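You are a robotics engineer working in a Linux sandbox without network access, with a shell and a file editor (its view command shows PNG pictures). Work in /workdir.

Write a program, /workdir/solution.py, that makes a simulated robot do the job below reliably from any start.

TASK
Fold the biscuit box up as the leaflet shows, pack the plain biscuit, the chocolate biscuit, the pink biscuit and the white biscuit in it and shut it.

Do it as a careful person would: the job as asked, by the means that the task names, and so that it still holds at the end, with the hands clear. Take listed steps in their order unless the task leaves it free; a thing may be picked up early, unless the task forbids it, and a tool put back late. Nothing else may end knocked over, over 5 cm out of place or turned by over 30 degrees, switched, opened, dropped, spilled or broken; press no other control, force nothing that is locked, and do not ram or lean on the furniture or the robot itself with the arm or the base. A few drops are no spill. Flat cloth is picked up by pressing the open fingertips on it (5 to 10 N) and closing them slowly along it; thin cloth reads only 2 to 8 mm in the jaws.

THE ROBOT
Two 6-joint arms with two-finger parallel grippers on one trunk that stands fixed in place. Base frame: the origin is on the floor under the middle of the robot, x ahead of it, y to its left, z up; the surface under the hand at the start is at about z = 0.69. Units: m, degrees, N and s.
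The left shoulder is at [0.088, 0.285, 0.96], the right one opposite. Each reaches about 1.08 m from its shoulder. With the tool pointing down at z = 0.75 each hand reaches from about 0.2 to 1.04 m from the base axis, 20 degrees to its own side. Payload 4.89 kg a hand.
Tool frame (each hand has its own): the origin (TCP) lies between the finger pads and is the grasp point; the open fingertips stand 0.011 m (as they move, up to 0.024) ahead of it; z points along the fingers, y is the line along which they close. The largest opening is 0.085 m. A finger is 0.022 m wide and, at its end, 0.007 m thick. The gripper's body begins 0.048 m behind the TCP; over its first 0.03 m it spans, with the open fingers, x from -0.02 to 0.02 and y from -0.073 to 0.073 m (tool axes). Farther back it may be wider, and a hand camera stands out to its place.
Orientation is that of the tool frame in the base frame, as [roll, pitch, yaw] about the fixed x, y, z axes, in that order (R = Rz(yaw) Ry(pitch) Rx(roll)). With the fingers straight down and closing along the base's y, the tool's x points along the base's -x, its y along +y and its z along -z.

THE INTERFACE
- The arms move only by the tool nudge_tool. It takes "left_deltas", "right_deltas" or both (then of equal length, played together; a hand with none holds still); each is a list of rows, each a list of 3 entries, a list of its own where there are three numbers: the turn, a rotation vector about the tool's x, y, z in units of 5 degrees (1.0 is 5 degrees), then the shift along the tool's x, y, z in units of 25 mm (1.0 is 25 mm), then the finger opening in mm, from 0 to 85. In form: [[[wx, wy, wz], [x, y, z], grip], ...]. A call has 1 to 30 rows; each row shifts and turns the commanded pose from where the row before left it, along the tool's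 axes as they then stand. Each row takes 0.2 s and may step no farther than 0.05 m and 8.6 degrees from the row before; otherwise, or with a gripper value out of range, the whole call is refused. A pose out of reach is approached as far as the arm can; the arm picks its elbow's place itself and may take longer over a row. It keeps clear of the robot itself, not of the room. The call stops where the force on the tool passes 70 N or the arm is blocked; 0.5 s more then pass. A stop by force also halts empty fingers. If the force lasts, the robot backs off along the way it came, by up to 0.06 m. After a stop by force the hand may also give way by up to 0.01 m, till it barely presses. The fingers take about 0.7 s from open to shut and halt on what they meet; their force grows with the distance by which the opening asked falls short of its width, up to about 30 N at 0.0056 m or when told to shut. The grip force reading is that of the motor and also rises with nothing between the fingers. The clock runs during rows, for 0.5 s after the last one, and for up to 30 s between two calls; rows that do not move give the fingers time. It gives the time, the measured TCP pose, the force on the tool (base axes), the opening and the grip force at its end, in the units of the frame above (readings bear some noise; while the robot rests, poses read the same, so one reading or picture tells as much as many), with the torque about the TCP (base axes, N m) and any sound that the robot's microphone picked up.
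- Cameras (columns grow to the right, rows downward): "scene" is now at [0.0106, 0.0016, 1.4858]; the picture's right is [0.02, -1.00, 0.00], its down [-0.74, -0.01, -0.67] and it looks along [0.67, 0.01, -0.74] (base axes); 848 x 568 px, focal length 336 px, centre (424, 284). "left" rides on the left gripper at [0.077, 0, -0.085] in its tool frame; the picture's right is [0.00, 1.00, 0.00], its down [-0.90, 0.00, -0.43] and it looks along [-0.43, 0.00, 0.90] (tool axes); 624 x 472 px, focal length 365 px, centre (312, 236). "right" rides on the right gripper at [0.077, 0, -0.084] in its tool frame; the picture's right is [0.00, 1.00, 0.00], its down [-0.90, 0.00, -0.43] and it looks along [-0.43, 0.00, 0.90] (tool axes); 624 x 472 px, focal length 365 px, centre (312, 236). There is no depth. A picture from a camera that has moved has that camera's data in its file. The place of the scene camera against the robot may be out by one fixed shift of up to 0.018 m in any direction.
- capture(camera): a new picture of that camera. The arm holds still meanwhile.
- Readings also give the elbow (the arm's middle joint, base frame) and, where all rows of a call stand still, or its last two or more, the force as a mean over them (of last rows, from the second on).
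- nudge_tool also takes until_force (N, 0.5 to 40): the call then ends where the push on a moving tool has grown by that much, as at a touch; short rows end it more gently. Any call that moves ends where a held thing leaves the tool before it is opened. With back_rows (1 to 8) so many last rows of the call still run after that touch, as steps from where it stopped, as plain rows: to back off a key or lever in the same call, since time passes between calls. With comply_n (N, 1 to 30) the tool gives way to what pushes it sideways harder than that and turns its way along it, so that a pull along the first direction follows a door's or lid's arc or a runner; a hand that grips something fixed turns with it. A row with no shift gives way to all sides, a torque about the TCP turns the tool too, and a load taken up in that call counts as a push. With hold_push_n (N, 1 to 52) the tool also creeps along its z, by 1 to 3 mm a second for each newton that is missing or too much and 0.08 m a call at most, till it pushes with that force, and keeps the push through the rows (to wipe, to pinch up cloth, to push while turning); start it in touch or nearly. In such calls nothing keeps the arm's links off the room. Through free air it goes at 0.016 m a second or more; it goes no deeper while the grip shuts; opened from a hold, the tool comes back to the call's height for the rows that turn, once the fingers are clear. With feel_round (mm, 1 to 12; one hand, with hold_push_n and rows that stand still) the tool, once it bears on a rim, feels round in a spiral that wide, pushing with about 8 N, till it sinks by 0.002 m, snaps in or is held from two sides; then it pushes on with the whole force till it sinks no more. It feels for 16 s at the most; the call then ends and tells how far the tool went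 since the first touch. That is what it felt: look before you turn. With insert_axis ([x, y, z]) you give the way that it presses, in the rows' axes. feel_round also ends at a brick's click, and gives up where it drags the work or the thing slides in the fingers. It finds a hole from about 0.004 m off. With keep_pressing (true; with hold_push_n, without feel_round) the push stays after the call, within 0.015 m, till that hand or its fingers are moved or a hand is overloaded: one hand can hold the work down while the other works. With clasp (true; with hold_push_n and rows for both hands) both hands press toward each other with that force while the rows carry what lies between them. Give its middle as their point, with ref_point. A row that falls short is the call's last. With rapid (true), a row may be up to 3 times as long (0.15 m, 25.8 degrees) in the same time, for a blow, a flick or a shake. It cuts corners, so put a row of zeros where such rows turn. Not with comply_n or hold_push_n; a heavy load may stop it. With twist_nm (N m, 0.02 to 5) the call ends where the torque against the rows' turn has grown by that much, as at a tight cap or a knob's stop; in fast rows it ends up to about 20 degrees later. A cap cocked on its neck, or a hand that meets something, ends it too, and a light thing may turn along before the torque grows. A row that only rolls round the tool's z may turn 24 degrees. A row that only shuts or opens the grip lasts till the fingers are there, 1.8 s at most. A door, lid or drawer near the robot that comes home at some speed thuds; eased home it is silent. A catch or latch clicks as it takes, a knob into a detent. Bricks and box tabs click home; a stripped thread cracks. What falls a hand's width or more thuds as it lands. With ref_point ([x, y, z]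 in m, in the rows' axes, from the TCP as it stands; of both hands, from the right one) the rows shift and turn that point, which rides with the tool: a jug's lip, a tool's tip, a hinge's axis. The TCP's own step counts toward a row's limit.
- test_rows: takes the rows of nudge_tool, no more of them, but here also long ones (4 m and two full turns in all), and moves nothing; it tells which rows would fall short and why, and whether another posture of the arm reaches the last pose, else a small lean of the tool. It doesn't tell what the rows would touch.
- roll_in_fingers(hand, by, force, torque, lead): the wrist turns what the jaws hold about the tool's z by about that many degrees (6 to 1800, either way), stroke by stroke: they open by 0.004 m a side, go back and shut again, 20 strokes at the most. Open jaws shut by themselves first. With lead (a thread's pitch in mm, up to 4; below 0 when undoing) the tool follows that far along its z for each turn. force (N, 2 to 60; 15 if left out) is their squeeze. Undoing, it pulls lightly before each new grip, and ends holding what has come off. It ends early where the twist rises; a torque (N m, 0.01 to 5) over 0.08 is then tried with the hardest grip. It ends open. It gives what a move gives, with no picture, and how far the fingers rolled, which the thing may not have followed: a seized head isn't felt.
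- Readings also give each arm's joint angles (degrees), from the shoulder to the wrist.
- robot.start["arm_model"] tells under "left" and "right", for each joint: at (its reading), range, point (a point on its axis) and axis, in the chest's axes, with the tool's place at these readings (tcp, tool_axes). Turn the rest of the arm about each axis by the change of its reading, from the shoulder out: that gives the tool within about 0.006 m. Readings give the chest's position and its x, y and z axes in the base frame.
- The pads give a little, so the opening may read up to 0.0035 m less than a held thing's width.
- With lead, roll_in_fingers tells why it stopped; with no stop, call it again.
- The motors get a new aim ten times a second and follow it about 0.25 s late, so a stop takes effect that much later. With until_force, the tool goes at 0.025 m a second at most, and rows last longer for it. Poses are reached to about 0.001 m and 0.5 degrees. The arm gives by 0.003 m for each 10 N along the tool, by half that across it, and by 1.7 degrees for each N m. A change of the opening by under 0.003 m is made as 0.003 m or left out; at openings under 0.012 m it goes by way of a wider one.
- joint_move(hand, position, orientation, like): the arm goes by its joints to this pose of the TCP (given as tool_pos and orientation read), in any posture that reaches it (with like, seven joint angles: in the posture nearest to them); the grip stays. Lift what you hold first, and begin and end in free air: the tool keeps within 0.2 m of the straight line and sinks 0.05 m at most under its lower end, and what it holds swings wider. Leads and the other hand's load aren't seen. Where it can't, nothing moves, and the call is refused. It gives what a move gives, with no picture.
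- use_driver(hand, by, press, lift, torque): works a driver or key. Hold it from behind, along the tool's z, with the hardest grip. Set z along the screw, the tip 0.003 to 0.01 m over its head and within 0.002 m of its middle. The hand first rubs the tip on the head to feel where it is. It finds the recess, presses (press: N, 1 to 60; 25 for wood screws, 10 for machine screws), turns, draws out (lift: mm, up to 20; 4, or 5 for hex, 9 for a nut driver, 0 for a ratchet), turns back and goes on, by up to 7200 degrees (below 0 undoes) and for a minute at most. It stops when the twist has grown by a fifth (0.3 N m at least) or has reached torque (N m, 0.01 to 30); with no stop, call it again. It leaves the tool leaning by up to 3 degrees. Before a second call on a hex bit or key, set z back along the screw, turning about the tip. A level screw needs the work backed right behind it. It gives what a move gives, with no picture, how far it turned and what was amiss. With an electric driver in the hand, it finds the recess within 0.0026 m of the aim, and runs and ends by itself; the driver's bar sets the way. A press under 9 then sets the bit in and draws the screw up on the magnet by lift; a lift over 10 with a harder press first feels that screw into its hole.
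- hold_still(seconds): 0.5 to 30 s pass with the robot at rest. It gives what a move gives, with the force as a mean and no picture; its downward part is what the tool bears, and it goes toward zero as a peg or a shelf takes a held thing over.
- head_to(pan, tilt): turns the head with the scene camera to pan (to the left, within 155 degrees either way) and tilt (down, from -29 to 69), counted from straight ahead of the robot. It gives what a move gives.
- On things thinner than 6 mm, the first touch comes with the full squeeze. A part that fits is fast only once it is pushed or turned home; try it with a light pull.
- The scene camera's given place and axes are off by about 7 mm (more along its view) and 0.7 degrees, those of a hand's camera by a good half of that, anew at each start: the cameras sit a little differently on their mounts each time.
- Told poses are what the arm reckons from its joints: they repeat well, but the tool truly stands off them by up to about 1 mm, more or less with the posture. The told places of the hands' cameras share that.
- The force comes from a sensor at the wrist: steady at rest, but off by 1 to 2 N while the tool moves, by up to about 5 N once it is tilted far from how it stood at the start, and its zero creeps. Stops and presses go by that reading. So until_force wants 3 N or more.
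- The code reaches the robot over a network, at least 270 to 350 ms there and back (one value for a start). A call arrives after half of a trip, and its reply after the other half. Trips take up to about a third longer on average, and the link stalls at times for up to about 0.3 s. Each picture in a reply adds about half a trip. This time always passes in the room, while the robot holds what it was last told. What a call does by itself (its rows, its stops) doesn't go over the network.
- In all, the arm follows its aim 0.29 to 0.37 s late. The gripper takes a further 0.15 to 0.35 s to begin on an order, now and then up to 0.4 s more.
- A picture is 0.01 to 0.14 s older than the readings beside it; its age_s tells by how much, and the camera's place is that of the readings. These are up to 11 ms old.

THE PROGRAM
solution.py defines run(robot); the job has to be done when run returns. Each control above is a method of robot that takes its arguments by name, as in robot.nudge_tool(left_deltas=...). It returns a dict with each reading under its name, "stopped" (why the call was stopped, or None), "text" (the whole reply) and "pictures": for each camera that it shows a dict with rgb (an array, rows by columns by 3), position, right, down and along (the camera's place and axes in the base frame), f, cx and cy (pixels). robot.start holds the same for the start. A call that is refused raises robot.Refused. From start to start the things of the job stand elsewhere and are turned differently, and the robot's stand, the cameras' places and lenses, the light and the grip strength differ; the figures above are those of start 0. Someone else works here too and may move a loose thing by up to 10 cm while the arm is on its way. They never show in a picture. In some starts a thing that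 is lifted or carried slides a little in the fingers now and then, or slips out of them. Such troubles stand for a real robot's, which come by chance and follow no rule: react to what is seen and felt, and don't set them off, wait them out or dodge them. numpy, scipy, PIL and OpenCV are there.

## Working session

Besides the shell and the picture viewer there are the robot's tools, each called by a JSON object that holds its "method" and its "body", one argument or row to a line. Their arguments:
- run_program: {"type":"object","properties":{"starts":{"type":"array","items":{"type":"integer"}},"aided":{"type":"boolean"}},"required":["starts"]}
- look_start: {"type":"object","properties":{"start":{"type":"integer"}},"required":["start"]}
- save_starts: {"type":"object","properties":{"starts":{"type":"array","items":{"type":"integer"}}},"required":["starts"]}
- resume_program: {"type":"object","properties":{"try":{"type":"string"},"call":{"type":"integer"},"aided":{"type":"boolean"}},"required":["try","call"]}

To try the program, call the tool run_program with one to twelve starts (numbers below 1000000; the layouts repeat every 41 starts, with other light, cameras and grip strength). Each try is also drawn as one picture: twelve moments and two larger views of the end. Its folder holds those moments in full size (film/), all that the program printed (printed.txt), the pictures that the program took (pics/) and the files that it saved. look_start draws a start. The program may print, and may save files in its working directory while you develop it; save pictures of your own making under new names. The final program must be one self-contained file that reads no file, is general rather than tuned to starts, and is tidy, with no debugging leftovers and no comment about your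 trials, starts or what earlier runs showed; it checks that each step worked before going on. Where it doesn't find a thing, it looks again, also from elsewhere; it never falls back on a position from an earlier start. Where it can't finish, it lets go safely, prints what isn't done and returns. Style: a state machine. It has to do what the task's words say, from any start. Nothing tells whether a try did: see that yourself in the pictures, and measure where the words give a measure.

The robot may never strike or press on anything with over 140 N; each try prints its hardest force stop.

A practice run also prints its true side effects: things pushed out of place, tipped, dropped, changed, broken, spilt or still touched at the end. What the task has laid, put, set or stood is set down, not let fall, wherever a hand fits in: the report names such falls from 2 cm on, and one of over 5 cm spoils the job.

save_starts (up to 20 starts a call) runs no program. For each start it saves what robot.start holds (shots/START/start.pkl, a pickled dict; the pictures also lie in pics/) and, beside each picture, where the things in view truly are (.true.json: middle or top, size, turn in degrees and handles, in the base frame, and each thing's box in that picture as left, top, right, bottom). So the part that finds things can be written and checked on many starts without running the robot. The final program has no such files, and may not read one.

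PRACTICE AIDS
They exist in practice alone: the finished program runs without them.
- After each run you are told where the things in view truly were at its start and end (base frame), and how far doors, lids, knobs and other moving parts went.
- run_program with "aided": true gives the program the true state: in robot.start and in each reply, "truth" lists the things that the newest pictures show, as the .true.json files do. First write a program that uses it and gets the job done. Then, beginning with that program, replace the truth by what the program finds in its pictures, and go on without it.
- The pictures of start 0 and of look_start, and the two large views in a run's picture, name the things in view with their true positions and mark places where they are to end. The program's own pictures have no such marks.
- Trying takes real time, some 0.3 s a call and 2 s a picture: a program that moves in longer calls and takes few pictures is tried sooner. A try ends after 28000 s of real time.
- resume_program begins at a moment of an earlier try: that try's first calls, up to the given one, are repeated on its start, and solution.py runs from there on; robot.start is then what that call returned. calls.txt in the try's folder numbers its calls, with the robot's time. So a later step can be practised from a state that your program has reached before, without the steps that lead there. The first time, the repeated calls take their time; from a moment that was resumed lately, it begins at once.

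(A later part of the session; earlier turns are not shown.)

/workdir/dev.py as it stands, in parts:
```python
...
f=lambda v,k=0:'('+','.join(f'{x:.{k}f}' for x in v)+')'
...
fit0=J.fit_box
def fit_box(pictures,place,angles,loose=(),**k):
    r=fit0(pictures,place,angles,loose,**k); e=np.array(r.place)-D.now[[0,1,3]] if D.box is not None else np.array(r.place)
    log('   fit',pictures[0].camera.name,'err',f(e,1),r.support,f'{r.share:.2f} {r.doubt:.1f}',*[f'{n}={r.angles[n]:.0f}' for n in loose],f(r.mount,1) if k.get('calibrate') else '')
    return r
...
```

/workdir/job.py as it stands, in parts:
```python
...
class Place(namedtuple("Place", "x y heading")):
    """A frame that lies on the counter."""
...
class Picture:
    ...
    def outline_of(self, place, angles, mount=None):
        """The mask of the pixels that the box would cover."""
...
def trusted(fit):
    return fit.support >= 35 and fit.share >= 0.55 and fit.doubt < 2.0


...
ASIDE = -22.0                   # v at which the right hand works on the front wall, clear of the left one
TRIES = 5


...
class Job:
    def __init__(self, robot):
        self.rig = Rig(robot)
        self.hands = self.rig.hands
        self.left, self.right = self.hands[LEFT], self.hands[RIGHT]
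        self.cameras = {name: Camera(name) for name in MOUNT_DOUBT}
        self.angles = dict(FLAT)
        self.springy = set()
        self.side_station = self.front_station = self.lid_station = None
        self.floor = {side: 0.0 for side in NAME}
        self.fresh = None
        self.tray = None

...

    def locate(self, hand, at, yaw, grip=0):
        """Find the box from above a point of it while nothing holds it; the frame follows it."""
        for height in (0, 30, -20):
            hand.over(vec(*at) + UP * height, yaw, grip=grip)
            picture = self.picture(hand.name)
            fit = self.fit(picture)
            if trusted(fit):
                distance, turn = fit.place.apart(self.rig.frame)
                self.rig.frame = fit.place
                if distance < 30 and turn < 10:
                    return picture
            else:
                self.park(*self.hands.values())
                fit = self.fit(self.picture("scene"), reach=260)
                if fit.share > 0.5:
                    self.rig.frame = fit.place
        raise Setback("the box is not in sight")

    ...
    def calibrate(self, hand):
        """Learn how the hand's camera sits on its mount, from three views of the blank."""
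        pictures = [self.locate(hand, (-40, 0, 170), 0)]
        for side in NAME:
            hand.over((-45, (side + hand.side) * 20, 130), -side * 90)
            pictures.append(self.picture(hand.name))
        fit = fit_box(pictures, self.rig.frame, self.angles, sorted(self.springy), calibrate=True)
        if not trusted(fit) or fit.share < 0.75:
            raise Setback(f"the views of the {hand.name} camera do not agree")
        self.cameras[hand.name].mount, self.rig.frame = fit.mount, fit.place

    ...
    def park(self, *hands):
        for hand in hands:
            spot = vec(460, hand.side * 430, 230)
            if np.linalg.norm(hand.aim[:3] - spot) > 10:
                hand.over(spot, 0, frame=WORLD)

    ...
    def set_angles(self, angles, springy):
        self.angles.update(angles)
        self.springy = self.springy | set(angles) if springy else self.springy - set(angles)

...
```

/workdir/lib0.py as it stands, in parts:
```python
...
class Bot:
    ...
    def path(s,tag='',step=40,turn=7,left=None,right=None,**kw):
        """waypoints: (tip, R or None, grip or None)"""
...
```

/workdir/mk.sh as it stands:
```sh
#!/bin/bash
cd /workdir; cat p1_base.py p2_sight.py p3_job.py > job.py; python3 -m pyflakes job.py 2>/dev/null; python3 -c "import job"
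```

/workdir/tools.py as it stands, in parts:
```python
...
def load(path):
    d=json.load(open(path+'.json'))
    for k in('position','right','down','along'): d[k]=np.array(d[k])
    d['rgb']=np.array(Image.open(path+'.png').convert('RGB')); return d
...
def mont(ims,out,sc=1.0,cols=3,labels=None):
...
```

```bash
cd /workdir; cp job.py w/job_053.py; sed -n '/== FRONT_WALL/,/== TURN/p' runs/053_start52/log.txt | grep -Ev "park:|withdraw:.*w0.0 *$" | sed 's/\(left\|right\) \(front \|back \)\?\(side\|ear\)=[0-9]* //g' | cut -c1-140 | sed -n 12,100p
```

```text
#161 pinch:865 L(22.8,88.5,67.2) F(-0.1,0.5,0.2) w38.1  
#162 pinch:865 L(25.1,90.1,69.8) F(-0.4,0.2,-0.4) w38.1  
#163 pinch:866 L(24.9,89.8,16.0) F(0.1,0.2,0.3) w38.1  
#164 pinch:867 L(25.2,86.6,17.4) F(-0.6,0.5,-0.3) w2.7 LS=90 
#165 locate_held:785 R(-109.7,-90.2,139.7) F(-0.1,0.6,-0.7) w0.0  
#166 locate_held:786 right  
   fit right err (-0.2,-1.0,-0.4) 140 0.88 0.3 
#167 slip_under:1058 R(-205.1,-22.5,19.9) F(-0.2,0.9,-1.5) w0.0  
#168 slip_under:1060 L(31.2,86.8,27.2) F(-1.1,-1.2,1.5) w2.7 box(658,-257,18,-10,12) BW=10 
#169 slip_under:1061 R(-175.1,-22.1,20.3) F(-0.5,0.9,-1.8) w0.0  
#170 slip_under:1062 L(24.9,87.7,16.2) F(0.6,0.6,1.7) w3.2 box(655,-256,5,-9,2) IW=6 WT=7 FW=14 BW=1 
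#171 front_wall:1074 L(25.2,87.4,15.8) F(-4.3,3.2,19.0) w3.2 LS=92 
#172 front_wall:1074 L(25.3,87.4,15.8) F(0.5,1.1,21.5) w3.2  
#173 front_wall:1075 R(-86.4,-22.1,94.7) F(-1.3,0.1,-0.5) w0.0 box(655,-257,1,-10,0) LS=90 FW=85 
#174 front_wall:1076 R(-36.6,-22.6,33.0) F(0.4,1.0,3.4) w0.0 IW=49 WT=79 FW=90 RF=94 RS=88 
#175 front_wall:1077 R(-36.7,-22.6,32.6) F(0.2,1.0,2.7) w0.0 IW=46 WT=82 
#176 front_wall:1079 R(-120.7,-21.9,110.4) F(0.3,0.7,-0.6) w0.0 IW=24 WT=47 FW=52 RF=88 RS=80 
== INNER_WALL after call 176 t=504 RS=80 LS=90 LF=89 LB=88 RF=88 RB=88 BW=1 IW=24 WT=47 FW=52
#177 inner_wall:1104 R(-100.0,-22.6,69.0) F(-0.3,1.0,-1.3) w80.8  
#178 inner_wall:1105 R(-53.9,-22.3,72.7) F(-3.3,0.3,-2.5) w81.6 FW=88 RF=93 
#179 inner_wall:1107 R(-68.1,-22.3,68.8) F(-1.8,1.5,-2.9) w52.9 g1.1 box(656,-257,4,-9,2) WT=44 
#180 inner_wall:1107 R(-62.4,-22.1,51.3) F(-2.7,0.9,-1.5) w47.9 g1.9 box(656,-257,1,-9,0) WT=46 
#181 inner_wall:1107 R(-60.4,-22.4,41.6) F(-1.3,0.6,1.5) w42.8 g0.8 WT=60 IW=33 FW=90 RF=97 RS=84 
#182 inner_wall:1107 R(-58.4,-22.7,35.5) F(-1.9,0.8,0.4) w40.5 g0.8 WT=72 IW=38 RS=87 
#183 inner_wall:1107 R(-58.5,-22.9,26.9) F(-0.3,3.0,0.9) w38.1 WT=87 IW=41 RF=93 
#184 inner_wall:1107 R(-61.4,-23.0,15.3) F(1.0,-0.0,2.2) w33.2 IW=52 WT=96 RS=90 stopped in row 4 (right hand): the held thing left the tool
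#185 inner_wall:1107 R(-61.6,-21.9,14.3) F(-0.4,0.5,1.5) w32.5 RF=90 
#186 inner_wall:1107 R(-65.2,-21.6,10.6) F(0.9,1.0,0.8) w26.0 IW=63 stopped in row 2 (right hand): the held thing left the tool; the command
#187 inner_wall:1107 R(-65.1,-21.6,10.1) F(0.0,1.0,0.3) w26.0  
#188 inner_wall:1108 R(-72.3,-21.1,14.9) F(1.6,4.4,-3.4) w12.4 box(655,-257,4,-10,2) IW=106 WT=70 
!! SETBACK the inner wall has not come down against the front wall
#189 withdraw:837 R(-73.0,-22.1,14.9) F(-0.1,0.3,-0.7) w20.4 box(655,-257,1,-10,0) IW=102 WT=77 
#190 withdraw:837 R(-73.0,-22.1,140.6) F(0.1,0.5,-0.9) w20.4  
#192 withdraw:837 L(23.2,88.5,15.0) F(0.8,0.6,2.8) w2.7 box(653,-255,2,-10,0) 
#193 withdraw:837 L(22.7,89.2,13.5) F(-0.4,0.2,0.1) w10.9 IW=100 WT=79 
#194 withdraw:837 L(23.6,88.6,138.4) F(-0.5,-0.3,-0.2) w10.9  
== INNER_WALL after call 196 t=555 RS=90 LS=90 LF=89 LB=88 RF=90 RB=88 BW=1 IW=100 WT=79 FW=90
#197 locate:757 R(-40.2,-0.2,169.8) F(0.0,0.5,-0.3) w0.0  
#198 locate:758 right  
   fit right err (0.2,-0.4,-0.4) 106 0.49 0.9 front wall=52 inner wall=14 wall top=57 
   fit right err (26.4,-4.9,-0.2) 139 0.71 2.7 front wall=52 inner wall=13 wall top=56 
#200 locate:767 scene  
   fit scene err (-0.3,-0.5,-0.3) 541 0.95 0.6 front wall=53 inner wall=14 wall top=57 
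#201 locate:757 R(-40.0,0.1,199.0) F(0.1,0.8,-0.8) w0.0  
#202 locate:758 right  
   fit right err (-0.1,-0.6,-0.4) 124 0.52 0.8 front wall=52 inner wall=14 wall top=57 
   fit right err (26.0,-5.0,-0.4) 160 0.70 2.7 front wall=53 inner wall=14 wall top=57 
#204 locate:767 scene  
   fit scene err (-0.2,-0.5,-0.3) 535 0.95 0.6 front wall=53 inner wall=14 wall top=57 
#205 locate:757 R(-40.1,-0.5,149.6) F(0.0,0.4,-0.3) w0.0  
#206 locate:758 right  
   fit right err (0.0,-0.2,-0.4) 94 0.46 1.0 front wall=52 inner wall=14 wall top=57 
   fit right err (25.6,-4.0,-0.3) 137 0.75 1.8 front wall=53 inner wall=13 wall top=56 
#207 pinch:865 R(-0.2,-90.5,68.7) F(-0.2,0.5,-0.6) w38.4  
#208 pinch:866 R(0.6,-90.3,16.1) F(-0.0,0.7,-0.2) w38.4  
#209 pinch:867 R(0.1,-87.4,17.8) F(-0.0,0.8,-0.5) w2.7  
#210 bring_to:893 R(-21.9,-88.6,16.6) F(0.3,0.9,-0.8) w2.7 box(631,-252,2,-10,0) 
#211 bring_to:896 R(0.6,-87.5,16.4) F(-0.2,0.6,2.5) w2.7  
#212 bring_to:897 R(0.4,-87.6,15.0) F(-0.1,0.7,-0.7) w34.8  
#213 bring_to:897 R(-0.1,-87.6,85.8) F(-0.1,1.2,-0.8) w34.8  
#214 locate:757 R(-39.2,0.3,171.3) F(-0.1,0.9,-0.6) w0.0  
#215 locate:758 right  
   fit right err (30.6,-5.7,-0.5) 166 0.75 2.5 front wall=52 inner wall=18 wall top=62 
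   fit right err (30.2,-5.3,-0.5) 137 0.73 2.6 front wall=52 inner wall=14 wall top=58 
#217 locate:767 scene  
   fit scene err (0.1,0.2,-0.6) 545 0.96 0.5 front wall=54 inner wall=14 wall top=57 
#218 locate:757 R(-39.5,1.2,199.7) F(-0.1,0.9,-0.8) w0.0  
#219 locate:758 right  
   fit right err (0.8,0.4,-0.6) 123 0.49 0.9 front wall=52 inner wall=14 wall top=57 
   fit right err (27.1,-5.0,-0.4) 160 0.66 2.6 front wall=52 inner wall=14 wall top=57 
#222 locate:767 scene  
   fit scene err (0.1,0.3,-0.5) 542 0.95 0.5 front wall=54 inner wall=14 wall top=57 
#223 locate:757 R(-39.8,0.2,149.3) F(0.1,0.2,-0.6) w0.0  
#224 locate:758 right  
   fit right err (0.4,2.0,-0.7) 80 0.39 1.5 front wall=52 inner wall=14 wall top=57 
   fit right err (26.1,-2.5,-0.4) 132 0.73 2.0 front wall=53 inner wall=14 wall top=57 
#226 locate:767 scene  
   fit scene err (0.2,0.3,-0.5) 542 0.95 0.5 front wall=54 inner wall=14 wall top=57 
!! SETBACK the box is not in sight
== INNER_WALL after call 226 t=612 RS=90 LS=90 LF=89 LB=88 RF=90 RB=88 BW=1 IW=100 WT=79 FW=90
#227 locate:757 R(-39.8,-0.0,170.1) F(-0.2,0.7,-0.7) w0.0  
#228 locate:758 right  
   fit right err (0.6,0.2,-0.6) 104 0.48 0.9 front wall=53 inner wall=14 wall top=57 
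   fit right err (27.0,-2.7,-0.4) 139 0.70 1.8 front wall=52 inner wall=15 wall top=59 
#230 pinch:865 L(25.2,88.9,69.2) F(-0.0,0.2,0.4) w36.7  
#231 pinch:866 L(24.8,89.8,16.3) F(-0.3,0.6,0.3) w36.7  
#232 pinch:867 L(25.2,86.5,17.8) F(-0.4,0.8,0.1) w2.7  
#233 locate_held:785 R(-109.7,-89.5,140.1) F(0.1,0.2,-0.6) w0.0 box(631,-250,2,-11,0) 
#234 locate_held:786 right  
```

```bash
cd /workdir; sed -n '/== FRONT_WALL/,/== TURN/p' runs/053_start52/log.txt | grep -E "inner_wall|==|!!" | tail -22 | cut -c1-150; for r in runs/050_start66 runs/051_start74 runs/053_*; do echo $r; sed -n '/== FRONT_WALL/,/== TURN/p' $r/log.txt | grep -E "front_wall:.*WT|inner_wall.* w(7|8|9|10|11|12)\.[0-9] .*|click" | head -6| sed 's/stopped.*//;s/^#[0-9]* [a-z_]*:[0-9]* //;s/F([^)]*)//;s/[RL][SFB]=[0-9]* //g' | tr '\n' '|' | cut -c1-420; echo; done
```

```text
#279 inner_wall:1102 L(28.4,87.3,16.3) F(-6.2,4.0,19.9) w2.7  
#280 inner_wall:1102 L(28.6,87.5,16.1) F(2.1,-1.1,19.8) w2.7  
#281 inner_wall:1104 R(-100.1,-21.9,68.7) F(-0.4,0.9,-2.1) w79.6  
#282 inner_wall:1105 R(-54.2,-21.6,71.9) F(-2.5,0.5,-2.1) w80.4  heard: click, click 
#283 inner_wall:1107 R(-68.0,-21.8,67.9) F(-2.0,0.8,-3.2) w52.4 g1.7  
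#284 inner_wall:1107 R(-62.4,-21.9,50.8) F(-1.6,1.5,-0.6) w48.5 g0.8  
#285 inner_wall:1107 R(-60.6,-21.7,40.1) F(-2.3,0.8,-2.8) w43.2 g1.1  
#286 inner_wall:1107 R(-59.0,-22.0,34.1) F(-2.4,0.6,-2.3) w41.1 g1.6  
#287 inner_wall:1107 R(-58.7,-21.8,25.6) F(-3.3,0.2,0.3) w38.1  
#288 inner_wall:1107 R(-61.6,-21.5,13.9) F(-0.3,0.7,-0.4) w33.2  
#289 inner_wall:1107 R(-65.1,-22.1,10.3) F(-0.1,1.3,-1.1) w25.2  
#290 inner_wall:1108 R(-73.0,-21.6,13.5) F(-0.1,2.0,-6.3) w9.5 box(656,-257,4,-10,2) 
#291 inner_wall:1111 R(-73.4,-21.3,14.8) F(-0.1,1.0,-1.3) w30.4  
#292 inner_wall:1111 R(-73.6,-21.4,69.8) F(-0.3,1.0,-1.1) w30.4  
#293 inner_wall:1112 R(-72.3,-11.5,58.6) F(0.0,0.9,-0.4) w0.0  
#294 inner_wall:1113 R(-69.9,-11.4,53.2) F(-1.7,-0.5,22.9) w0.0 box(656,-256,1,-10,0) WT=89 IW=90 
#295 inner_wall:1115 R(-71.8,-11.4,53.7) F(0.4,0.7,-0.5) w0.0  
#296 inner_wall:1115 R(-72.1,-11.4,93.5) F(-0.3,0.9,-0.9) w0.0  
#297 inner_wall:1120 L(27.2,88.7,15.6) F(1.4,0.1,3.9) w2.7  
#298 inner_wall:1120 L(25.2,89.5,11.9) F(-0.4,0.2,0.3) w34.8 box(654,-255,2,-10,0) 
#299 inner_wall:1120 L(24.8,89.4,82.9) F(-0.3,0.6,-0.4) w34.8  
== TURN after call 299 t=787 RS=90 LS=90 LF=89 LB=88 RF=90 RB=88 BW=1 IW=90 WT=89 FW=90
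runs/050_start66
R(-37.0,-22.1,34.1)  w0.0 IW=27 WT=98 FW=90 |R(-119.9,-22.4,110.0)  w0.0 IW=14 WT=57 FW=52 |R(-72.6,-21.2,14.5)  w9.3 box(633,-182,2,-10,0) IW=109 WT=72 |R(-70.3,-10.8,52.9)  w0.0 WT=89 IW=90 FW=90 heard: click, click |

runs/051_start74
R(-36.8,-22.2,32.3)  w0.0 IW=32 WT=96 FW=90 |R(-119.5,-22.2,109.4)  w0.0 IW=15 WT=56 FW=51 |R(-73.1,-21.7,13.8)  w9.3 box(633,-160,2,-1,0) IW=108 WT=72 |R(-71.3,-10.4,53.5)  w0.0 WT=88 IW=91 heard: click, click |

runs/053_start47
R(-36.8,-22.2,32.6)  w0.0 IW=29 WT=98 FW=91 |R(-119.6,-22.2,110.0)  w0.0 IW=14 WT=57 FW=52 |R(-73.1,-21.2,14.5)  w9.7 IW=108 WT=72 |R(-70.3,-10.4,53.5)  w0.0 WT=88 IW=91 heard: click, click |

runs/053_start52
R(-36.6,-22.6,33.0)  w0.0 IW=49 WT=79 FW=90 |R(-36.7,-22.6,32.6)  w0.0 IW=46 WT=82 |R(-120.7,-21.9,110.4)  w0.0 IW=24 WT=47 FW=52 |R(-72.3,-21.1,14.9)  w12.4 box(655,-257,4,-10,2) IW=106 WT=70 |R(-54.2,-21.6,71.9)  w80.4  heard: click, click |R(-73.0,-21.6,13.5)  w9.5 box(656,-257,4,-10,2) |

runs/053_start55
R(-37.0,-22.1,32.1)  w0.0 IW=31 WT=97 FW=90 |R(-119.3,-21.8,109.6)  w0.0 IW=15 WT=56 FW=52 |R(-72.5,-21.8,14.0)  w9.2 box(694,-247,3,1,1) IW=108 WT=72 |R(-70.1,-11.1,53.8)  w0.0 WT=89 IW=90 heard: click, click |

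runs/053_start61
R(-37.9,-21.9,32.4)  w0.0 IW=35 WT=96 FW=90 |R(-120.5,-21.5,110.1)  w0.0 IW=16 WT=56 FW=51 |R(-72.5,-21.3,13.9)  w9.2 box(655,-178,2,-1,0) IW=109 WT=71 |R(-70.5,-10.6,53.6)  w0.0 WT=89 IW=90 heard: click, click |

runs/053_start73
R(-37.3,-21.3,32.8)  w0.0 IW=29 WT=98 FW=90 |R(-119.8,-21.8,109.9)  w0.0 IW=15 WT=57 FW=51 |R(-73.9,-21.4,14.6)  w9.3 box(662,-263,2,-10,0) IW=109 WT=71 |R(-70.1,-11.2,53.2)  w0.0 WT=89 IW=90 heard: click, click |

runs/053_start80
R(-36.2,-21.3,33.2)  w0.0 IW=29 WT=98 FW=90 |R(-119.8,-21.9,109.6)  w0.0 IW=14 WT=57 FW=52 |R(-72.3,-20.8,14.0)  w9.2 box(656,-265,2,-10,0) IW=108 WT=72 |R(-70.7,-10.7,53.3)  w0.0 WT=87 IW=92 heard: click, click |
```

```bash
cd /workdir; cat > w/fits.py <<'EOF'
import sys,re,glob,collections, numpy as np
G=collections.defaultdict(list)
for r in sys.argv[1:]:
    st=wh=''
    for l in open(r+'/log.txt'):
        if l.startswith('=='): st=l.split()[1]
        elif l.startswith('#'): wh=l.split()[1].split(':')[0]
        m=re.match(r'\s+fit (\w+) err \(([^)]*)\) (\d+) ([\d.]+) ([\d.]+)',l)
        if m:
            e=[float(x) for x in m[2].split(',')]; G[st,wh,m[1]].append((np.hypot(e[0],e[1]),abs((e[2]+180)%360-180),int(m[3]),float(m[4]),float(m[5])))
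for k,v in G.items():
    v=np.array(v); print(*k,len(v),'err<=%.1f %.1f sup>=%d share>=%.2f doubt<=%.1f'%(v[:,0].max(),v[:,1].max(),v[:,2].min(),v[:,3].min(),v[:,4].max()))
EOF
python3 w/fits.py runs/053_* runs/051_start74 runs/050_start66; grep -h "see " runs/053_*/log.txt | awk '{print $2,$3}' | tr -d '()' | tr ',' ' ' | awk '{d=sqrt($2*$2+$3*$3); if(d>m[$1])m[$1]=d; n[$1]++; s[$1]+=d} END{for(k in m)print k,n[k],s[k]/n[k],m[k]}'
```

```text
SURVEY survey scene 8 err<=16.5 0.4 sup>=322 share>=0.99 doubt<=12.4
SURVEY locate right 8 err<=5.3 0.9 sup>=174 share>=0.96 doubt<=0.3
SURVEY calibrate right 8 err<=1.8 0.6 sup>=451 share>=0.95 doubt<=0.6
SURVEY calibrate scene 8 err<=1.8 0.5 sup>=321 share>=0.99 doubt<=0.5
RIGHT_SIDE locate right 16 err<=1.9 0.6 sup>=139 share>=0.89 doubt<=0.3
RIGHT_SIDE locate_held right 8 err<=2.4 0.6 sup>=139 share>=0.94 doubt<=0.3
ALIGN locate right 8 err<=1.7 0.6 sup>=138 share>=0.81 doubt<=0.6
ALIGN locate left 8 err<=5.7 0.7 sup>=139 share>=0.89 doubt<=0.3
ALIGN calibrate left 8 err<=2.8 0.7 sup>=389 share>=0.77 doubt<=0.6
LEFT_SIDE locate right 16 err<=1.8 0.8 sup>=100 share>=0.69 doubt<=0.7
LEFT_SIDE locate_held left 8 err<=2.7 0.7 sup>=97 share>=0.65 doubt<=0.4
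EARS locate_held left 8 err<=3.2 0.4 sup>=150 share>=0.73 doubt<=0.7
EARS locate right 16 err<=2.7 0.8 sup>=126 share>=0.78 doubt<=0.4
EARS locate_held right 8 err<=2.8 0.6 sup>=146 share>=0.85 doubt<=0.6
FRONT_WALL locate right 6 err<=2.3 0.5 sup>=137 share>=0.82 doubt<=0.3
FRONT_WALL locate_held right 8 err<=2.0 0.6 sup>=128 share>=0.88 doubt<=0.3
TURN locate left 16 err<=2.2 0.7 sup>=150 share>=0.78 doubt<=0.3
BACK_WALL locate_held right 8 err<=2.6 0.4 sup>=202 share>=0.94 doubt<=0.3
WINGS locate right 24 err<=2.6 0.7 sup>=200 share>=0.86 doubt<=0.4
WINGS locate_held right 16 err<=3.1 0.7 sup>=130 share>=0.87 doubt<=0.4
FLAP locate_held right 8 err<=3.2 0.5 sup>=163 share>=0.85 doubt<=0.5
FLAP locate right 8 err<=2.5 0.5 sup>=222 share>=0.90 doubt<=0.4
PACK locate left 40 err<=2.3 1.2 sup>=90 share>=0.70 doubt<=0.3
PACK stays_put right 38 err<=3.5 0.5 sup>=124 share>=0.90 doubt<=1.0
SHUT locate left 8 err<=2.4 0.9 sup>=144 share>=0.76 doubt<=0.3
SHUT locate_held right 8 err<=3.4 0.5 sup>=122 share>=0.88 doubt<=1.0
SHUT locate right 8 err<=2.0 0.5 sup>=116 share>=0.89 doubt<=0.5
INNER_WALL locate right 28 err<=31.1 0.7 sup>=80 share>=0.39 doubt<=2.9
INNER_WALL locate scene 10 err<=0.8 0.6 sup>=535 share>=0.95 doubt<=0.6
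INNER_WALL locate_held right 3 err<=31.7 0.4 sup>=73 share>=0.48 doubt<=2.2
chocolate 39 3.22729 16.3175
plain 39 2.91879 5.30094
white 32 6.43459 63.6171
pink 40 2.61931 9.7949
```

```bash
cd /workdir; python3 - <<'EOF'
import re,glob,numpy as np
for r in sorted(glob.glob('runs/053_*'))+['runs/051_start74']:
    L=open(r+'/log.txt').read().split('\n'); out=[]
    for l in L:
        if l.startswith('== PACK'): out.append(' '.join(re.findall(r'(?:FL|LW|RW|BW)=-?\d+',l)))
    sh=L[[i for i,l in enumerate(L) if l.startswith('== SHUT')][-1]:]
    F=[np.linalg.norm([float(x) for x in re.search(r'F\(([^)]*)\)',l)[1].split(',')]) for l in sh if 'close_to' in l]
    g=[re.search(r' g([\d.]+)',l)[1] for l in L if 'pick:' in l and ' g' in l]
    print(r[-7:],*out,'| close F',*['%.0f'%f for f in F],'| grip',*g)
EOF
```

```text
start47 BW=2 FL=53 LW=92 RW=94 | close F | grip 0.1 0.0 4.4 0.1 0.0 4.8 0.1 0.0 6.6 0.0 0.2 5.3
start52 BW=5 FL=54 LW=92 RW=92 | close F | grip 0.2 0.3 5.9 0.0 0.1 5.1 0.0 0.1 5.0 0.1 0.0 5.2
start55 BW=2 FL=55 LW=93 RW=93 | close F | grip 0.1 0.0 0.4 0.3 11.3 0.2 0.1 8.6 0.1 0.1 8.1 0.0 0.1 6.8
start61 BW=2 FL=55 LW=92 RW=92 | close F | grip 0.1 0.2 4.4 0.0 0.1 4.1 0.0 0.2 4.0 0.1 0.0 3.6
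start73 BW=2 FL=54 LW=92 RW=92 | close F | grip 0.1 0.3 5.1 0.0 0.1 4.3 0.0 0.2 4.5 0.2 0.1 5.0
start80 BW=3 FL=55 LW=93 RW=92 | close F | grip 0.0 0.1 6.9 0.1 0.4 8.2 0.1 0.1 4.3 0.0 0.0 5.2
start74 BW=2 FL=54 LW=92 RW=92 | close F | grip 0.0 0.1 4.9 0.0 0.0 3.4 0.1 0.0 2.8 0.1 0.4 4.3
```

```bash
cd /workdir; for r in runs/053_* runs/051_start74; do awk -v r=$r '/^#/{c=$1" "$2} /   see /{s=$3; gsub(/[()]/,"",s); split(s,a,","); d=sqrt(a[1]^2+a[2]^2); if(d>5.5) print r,c,$2,$3}' $r/log.txt; done; for r in runs/053_* runs/051_start74; do awk -v r=$r '/^==/{st=$2} /^#/{c=$1" "$2} /   fit /{ if($6<0.79 && st!="INNER_WALL") print r,st,c,$2,$4,$5,$6,$7}' $r/log.txt; done
```

```text
runs/053_start47 #335 pick:1201 chocolate (4.0,-5.7)
runs/053_start47 #335 pick:1201 white (57.3,1.3)
runs/053_start47 #356 pick:1201 pink (-8.1,3.0)
runs/053_start47 #376 pick:1201 white (3.6,-7.7)
runs/053_start52 #463 pick:1201 pink (1.5,-6.3)
runs/053_start55 #344 pick:1201 white (6.3,1.2)
runs/053_start61 #335 pick:1201 chocolate (-15.5,5.1)
runs/053_start61 #335 pick:1201 white (-1.2,-5.7)
runs/053_start73 #338 pick:1201 pink (7.5,-6.3)
runs/053_start73 #340 pick:1201 chocolate (-15.6,-0.6)
runs/053_start73 #344 pick:1201 chocolate (-15.2,-0.2)
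runs/053_start73 #362 pick:1201 pink (7.0,-4.5)
runs/053_start73 #362 pick:1201 white (4.8,-3.3)
runs/053_start80 #342 pick:1201 white (46.7,-43.2)
runs/051_start74 #353 pick:1181 pink (0.3,-5.8)
runs/053_start52 ALIGN #60 calibrate:816 left (-0.3,1.0,0.1) 389 0.77 0.2
runs/053_start52 LEFT_SIDE #64 locate:758 right (0.8,-0.6,-0.2) 141 0.77 0.5
runs/053_start52 LEFT_SIDE #70 locate_held:786 left (0.6,0.1,0.1) 97 0.65 0.4
runs/053_start52 EARS #100 locate_held:786 left (0.4,0.5,-0.2) 150 0.73 0.7
runs/053_start52 TURN #311 locate:758 left (-0.5,0.6,0.3) 151 0.78 0.2
runs/053_start52 PACK #510 locate:758 left (-0.7,0.6,0.5) 126 0.78 0.2
runs/053_start52 SHUT #513 locate:758 left (0.2,0.9,0.2) 161 0.76 0.2
runs/053_start61 LEFT_SIDE #92 locate:758 right (0.1,-0.0,-0.2) 111 0.73 0.5
runs/053_start61 SHUT #403 locate:758 left (1.9,1.5,0.9) 144 0.78 0.2
runs/053_start73 LEFT_SIDE #93 locate:758 right (-0.5,-0.8,-0.3) 100 0.69 0.7
runs/053_start73 EARS #120 locate:758 right (-0.5,-1.1,-0.5) 126 0.78 0.4
runs/053_start73 PACK #333 locate:758 left (-0.3,0.9,-0.3) 137 0.77 0.2
runs/053_start73 PACK #401 locate:758 left (-0.5,1.6,-0.2) 145 0.77 0.2
runs/053_start80 LEFT_SIDE #92 locate:758 right (-0.1,-0.6,-0.6) 112 0.76 0.7
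runs/053_start80 PACK #391 locate:758 left (0.2,1.3,0.6) 90 0.70 0.3
runs/053_start80 SHUT #417 locate:758 left (0.5,0.9,0.7) 154 0.78 0.3
```

```bash
cd /workdir; cat > w/pic.py <<'EOF'
"""picture file of dev call N (dev numbering) of a run"""
import re,glob
def pic(run,n):
    k=0
    for l in open(f'runs/{run}/log.txt'):
        m=re.match(r'#(\d+) \S+ (left|right|scene) ',l)
        if m:
            k+=1
            if int(m[1])==n: return sorted(f for f in glob.glob(f'runs/{run}/pics/*.png') if '/000_' not in f)[k-1][:-4]
EOF
python3 - <<'EOF'
import sys; sys.path[:0]=['/workdir','/workdir/w']
from tools import *; from pic import pic
L=[('053_start52',70),('053_start73',93),('053_start80',391),('053_start47',335),('053_start80',342),('053_start73',340)]
mont([load(pic(*x))['rgb'] for x in L],'w/a.png',0.8,3,[str(x) for x in L])
EOF
```

```text
(no output)
```

View /workdir/w/a.png

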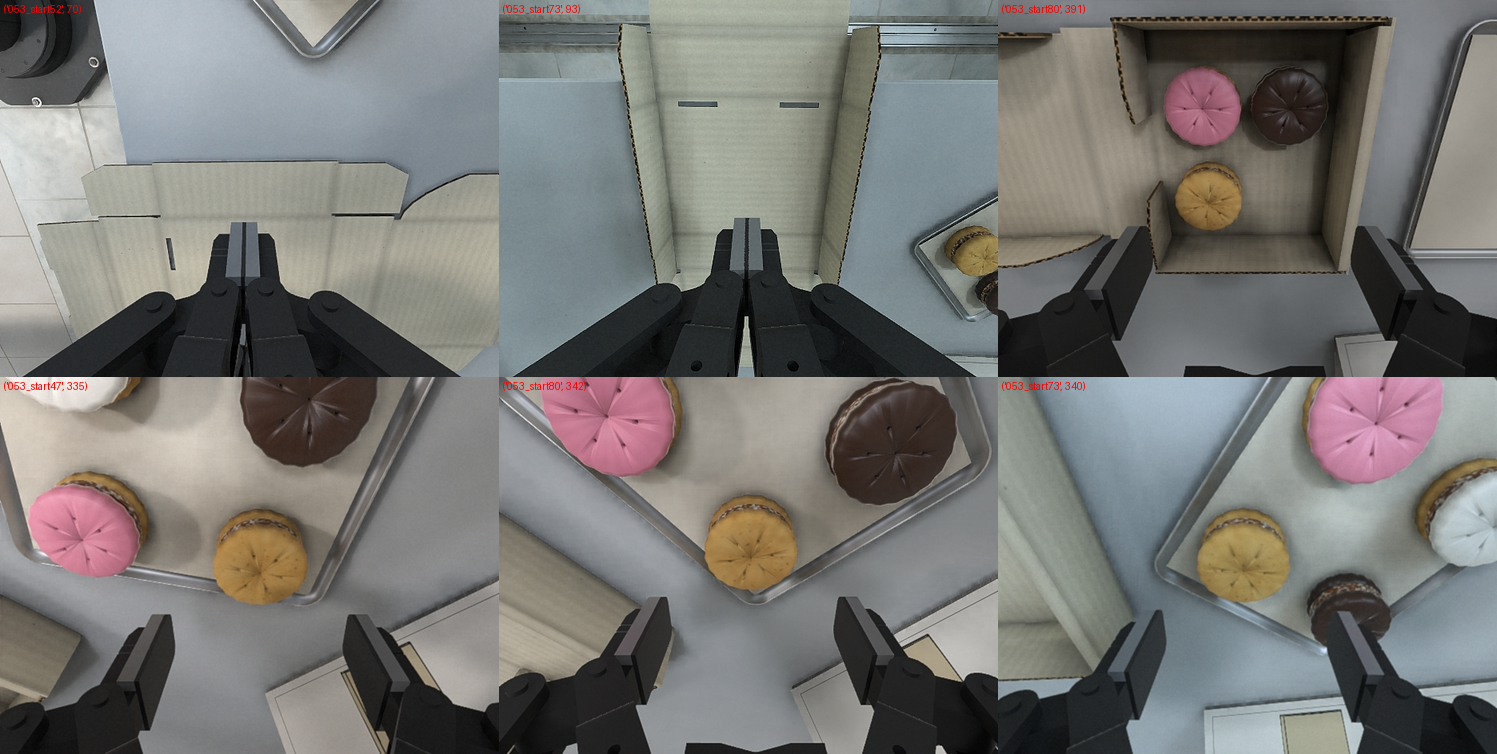

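```bash
cd /workdir; cat > w/jumps.py <<'EOF'
import sys,re,numpy as np
for r in sys.argv[1:]:
    last={}; st=''
    for l in open(r+'/log.txt'):
        if l.startswith('=='): st=l.split()[1]
        for m in re.finditer(r'(box|pla|cho|pin|whi)\(([^)]*)\)',l):
            v=np.array([float(x) for x in m[2].split(',')]); wh=l.split()[1]
            if m[1]=='box':
                if 'box' in last and np.linalg.norm(v[:2]-last['box'][:2])>8 and not wh.startswith('bring_to'): print(r[5:],st,l.split()[0],wh,'box',last['box'],v)
                last['box']=v
            elif st!='PACK' and st!='SHUT' or v[3]>8 or not re.match('set_down|lower_bis|pick',wh): print(r[5:],st,l.split()[0],wh,m[0])
EOF
python3 w/jumps.py runs/053_* runs/051_* runs/050_start66 | head -30; sed -n '/== PACK/,/== SHUT/p' runs/053_start55/log.txt | sed -n 1,42p | cut -c1-130
```

```text
053_start47 SHUT #432 shut:1300 pla(34,38,17,0)
053_start47 SHUT #432 shut:1300 pin(34,-34,17,0)
053_start47 SHUT #432 shut:1300 whi(-24,36,17,0)
053_start73 SHUT #445 shut:1300 pla(29,38,17,0)
051_start74 ALIGN #48 bring_to:874 pla(-261,163,18,0)
051_start74 ALIGN #48 bring_to:874 cho(-177,149,18,0)
051_start74 ALIGN #48 bring_to:874 pin(-242,254,18,0)
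051_start74 ALIGN #48 bring_to:874 whi(-159,240,18,0)
051_start74 SHUT #414 shut:1275 pla(30,35,17,0)
051_start74 SHUT #420 shut:1278 pin(32,-36,17,0)
051_start74 SHUT #422 shut:1280 cho(-27,-37,17,0)
050_start66 SHUT #422 shut:1276 pla(34,36,17,0)
050_start66 SHUT #422 shut:1276 whi(-24,37,17,0)
== PACK after call 332 t=906 RS=89 RB=88 RF=90 LS=90 LF=90 LB=89 BW=2 IW=90 WT=89 FW=89 LID=0 FL=55 LW=93 RW=93
#333 locate:757 L(-0.6,1.1,120.6) F(-0.4,-0.1,0.3) w85.3  
#334 locate:757 L(0.7,0.8,129.7) F(-0.5,-0.2,0.7) w85.3  
#335 locate:758 left  
   fit left err (-1.2,-0.4,0.0) 133 0.88 0.2 back wall=3 flap=57 left wing=92 lid=-0 right wing=93 
#336 seek_biscuit:1183 L(-277.4,1.2,170.5) F(0.2,-0.4,0.3) w85.3  
#337 seek_biscuit:1183 L(-277.4,0.2,169.5) F(-0.1,-0.1,0.3) w85.3  
#338 seek_biscuit:1184 left  
#339 park:828 L(-632.6,-132.3,243.2) F(0.2,-0.1,0.9) w0.0  
#340 park:828 R(225.5,-132.5,229.9) F(-1.4,0.0,0.5) w0.0  
#341 seek_biscuit:1188 scene  
   see plain (-3.2,0.2)
#342 pack:1249 R(289.7,-0.7,170.5) F(-1.1,-0.4,1.0) w0.0  
#343 pick:1200 L(-260.1,183.0,66.1) F(-0.3,-0.3,1.3) w72.4  
#344 pick:1201 left  
   see plain (-2.3,0.3)
   see chocolate (2.0,-1.4)
   see white (6.3,1.2)
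#345 pick:1211 L(-261.2,183.1,57.7) F(-0.4,-0.3,1.2) w72.4  
#346 pick:1212 L(-262.0,182.7,12.4) F(0.2,-0.3,1.5) w72.4  
#347 pick:1214 L(-262.5,182.1,16.9) F(0.1,-0.3,1.1) w55.1 g0.1  
#348 pick:1214 L(-261.9,182.8,12.6) F(0.2,-0.0,0.9) w52.4 g0.0  
#349 pick:1214 L(-261.7,182.7,13.1) F(0.2,-0.6,0.4) w49.1 g0.4  stopped in row 4 (left hand): the held thing left the tool; the co
#350 pick:1214 L(-260.7,181.4,12.6) F(0.2,-0.4,0.1) w49.1 g0.3 pla(-259,182,18,0) 
#351 pick:1214 L(-260.7,181.3,13.1) F(-0.0,-0.4,0.4) w48.3 g11.3  
#352 set_down:1223 L(30.9,35.9,74.6) F(-0.5,-0.5,0.1) w48.3 g11.4 pla(33,37,80,0) 
#353 stays_put:774 right  
   fit right err (0.0,-0.8,-0.0) 166 1.00 0.8 back wall=4 flap=55 left wing=93 lid=1 right wing=94 
#354 lower_biscuit:1231 L(31.5,36.5,11.3) F(0.2,-0.6,1.7) w48.3 g11.1 pla(33,37,17,0) stopped in row 13 (left hand): the force on 
#355 lower_biscuit:1234 L(31.5,36.4,9.4) F(-0.5,0.2,1.0) w59.7  
#356 lower_biscuit:1235 L(19.4,26.3,84.6) F(0.4,-0.2,1.0) w59.7  
#357 locate:757 L(0.1,0.4,121.8) F(0.0,0.3,0.7) w85.3  
#358 locate:758 left  
   fit left err (-1.1,-0.6,0.1) 137 0.88 0.2 back wall=3 flap=57 left wing=92 lid=-0 right wing=93 
   see plain (-3.4,-0.8)
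#359 seek_biscuit:1183 L(-277.8,0.7,171.0) F(0.2,-0.1,0.6) w85.3  
#360 seek_biscuit:1184 left  
   see chocolate (-1.2,-0.3)
#361 pack:1249 R(289.7,0.0,170.3) F(-1.1,-0.8,1.6) w0.0  
#362 pick:1200 L(-270.3,97.3,79.2) F(0.4,-0.1,0.6) w72.4  
#363 pick:1201 left  
   see chocolate (-0.7,-0.4)
```

```bash
cd /workdir; python3 - <<'EOF'
s=open('p2_sight.py').read()
s=s.replace("fit.doubt < 2.0","fit.doubt < 1.5")
open('p2_sight.py','w').write(s)

s=open('p3_job.py').read()
s=s.replace('''TRIES = 5
''','''# The shapes that a step which was broken off may have left the front panels and the lid in.
FRONT_SHAPES = [dict(zip(("front wall", "wall top", "inner wall"), angles))
                for angles in ((0, 0, 0), (25, 5, 5), (52, 57, 14), (90, 90, 90))]
LID_SHAPES = [{"back wall": back, "lid": lid} for back in (4, 20, 35, 50, 62, 75, 88)
              for lid in (0, 15, 30, 45, 60, 75, 90) if back - 50 < lid < back + 15]
TRIES = 5
''')
s=s.replace('''        self.springy = set()
''','''        self.springy, self.shapes = set(), []
''')
s=s.replace('''    def locate(self, hand, at, yaw, grip=0):''','''    def settle_shape(self):
        """After a step that was broken off, see with the head camera which shape it has left the box in."""
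        if self.shapes:
            self.park(*self.hands.values())
            picture = self.picture("scene")
            fits = [fit_box([picture], self.rig.frame, {**self.angles, **shape}, sorted(shape), spans=(6, 4, 3))
                    for shape in self.shapes]
            fit = max(fits, key=lambda fit: fit.support * fit.share)
            self.set_angles({name: fit.angles[name] for name in self.shapes[0]}, springy=True)

    def locate(self, hand, at, yaw, grip=0):''')
s=s.replace("if not trusted(fit) or fit.share < 0.75:","if not trusted(fit) or fit.share < 0.65:")
open('p3_job.py','w').write(s)
EOF
cat > w/shape.py <<'EOF'
import sys; sys.path[:0]=['/workdir','/workdir/w']
from tools import *; from pic import pic
import job as J, pickle, time
import dev
run='053_start52'
job,d=pickle.load(open(f'runs/{run}/FRONT_WALL.pkl','rb'))
p=J.Picture(load(pic(run,200)),job.cameras['scene'])
job.angles['left side']=90
for shape in J.FRONT_SHAPES:
    t=time.time(); f=dev.fit0([p],J.Place(653,-255,-10),{**job.angles,**shape},sorted(shape),spans=(6,4,3)); print(shape,np.round(f.place,1),f.support,round(f.share,2),[round(f.angles[n]) for n in shape],round(time.time()-t,2))
m=p.outline_of(J.Place(653,-255,-10),{**job.angles,**J.FRONT_SHAPES[3]})
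im=np.uint8(p.rgb-1); c,_=cv2.findContours(m,cv2.RETR_LIST,cv2.CHAIN_APPROX_NONE); im2=im.copy(); cv2.drawContours(im2,c,-1,(255,0,0),1)
mont([im[150:400,380:660],im2[150:400,380:660]],'w/a.png',2.4,2); print(len(J.LID_SHAPES))
EOF
./mk.sh; python3 w/shape.py
```

```text
{'front wall': 0, 'wall top': 0, 'inner wall': 0} [ 653.  -255.2  -10.4] 317 0.73 [0, 0, 0] 0.12
{'front wall': 25, 'wall top': 5, 'inner wall': 5} [ 653.  -255.2  -10.4] 317 0.73 [25, 5, 5] 0.12
{'front wall': 52, 'wall top': 57, 'inner wall': 14} [ 652.9 -255.1  -10.4] 489 0.89 [52, 57, 14] 0.13
{'front wall': 90, 'wall top': 90, 'inner wall': 90} [ 652.6 -255.2  -10.4] 432 0.92 [90, 90, 90] 0.11
26
```

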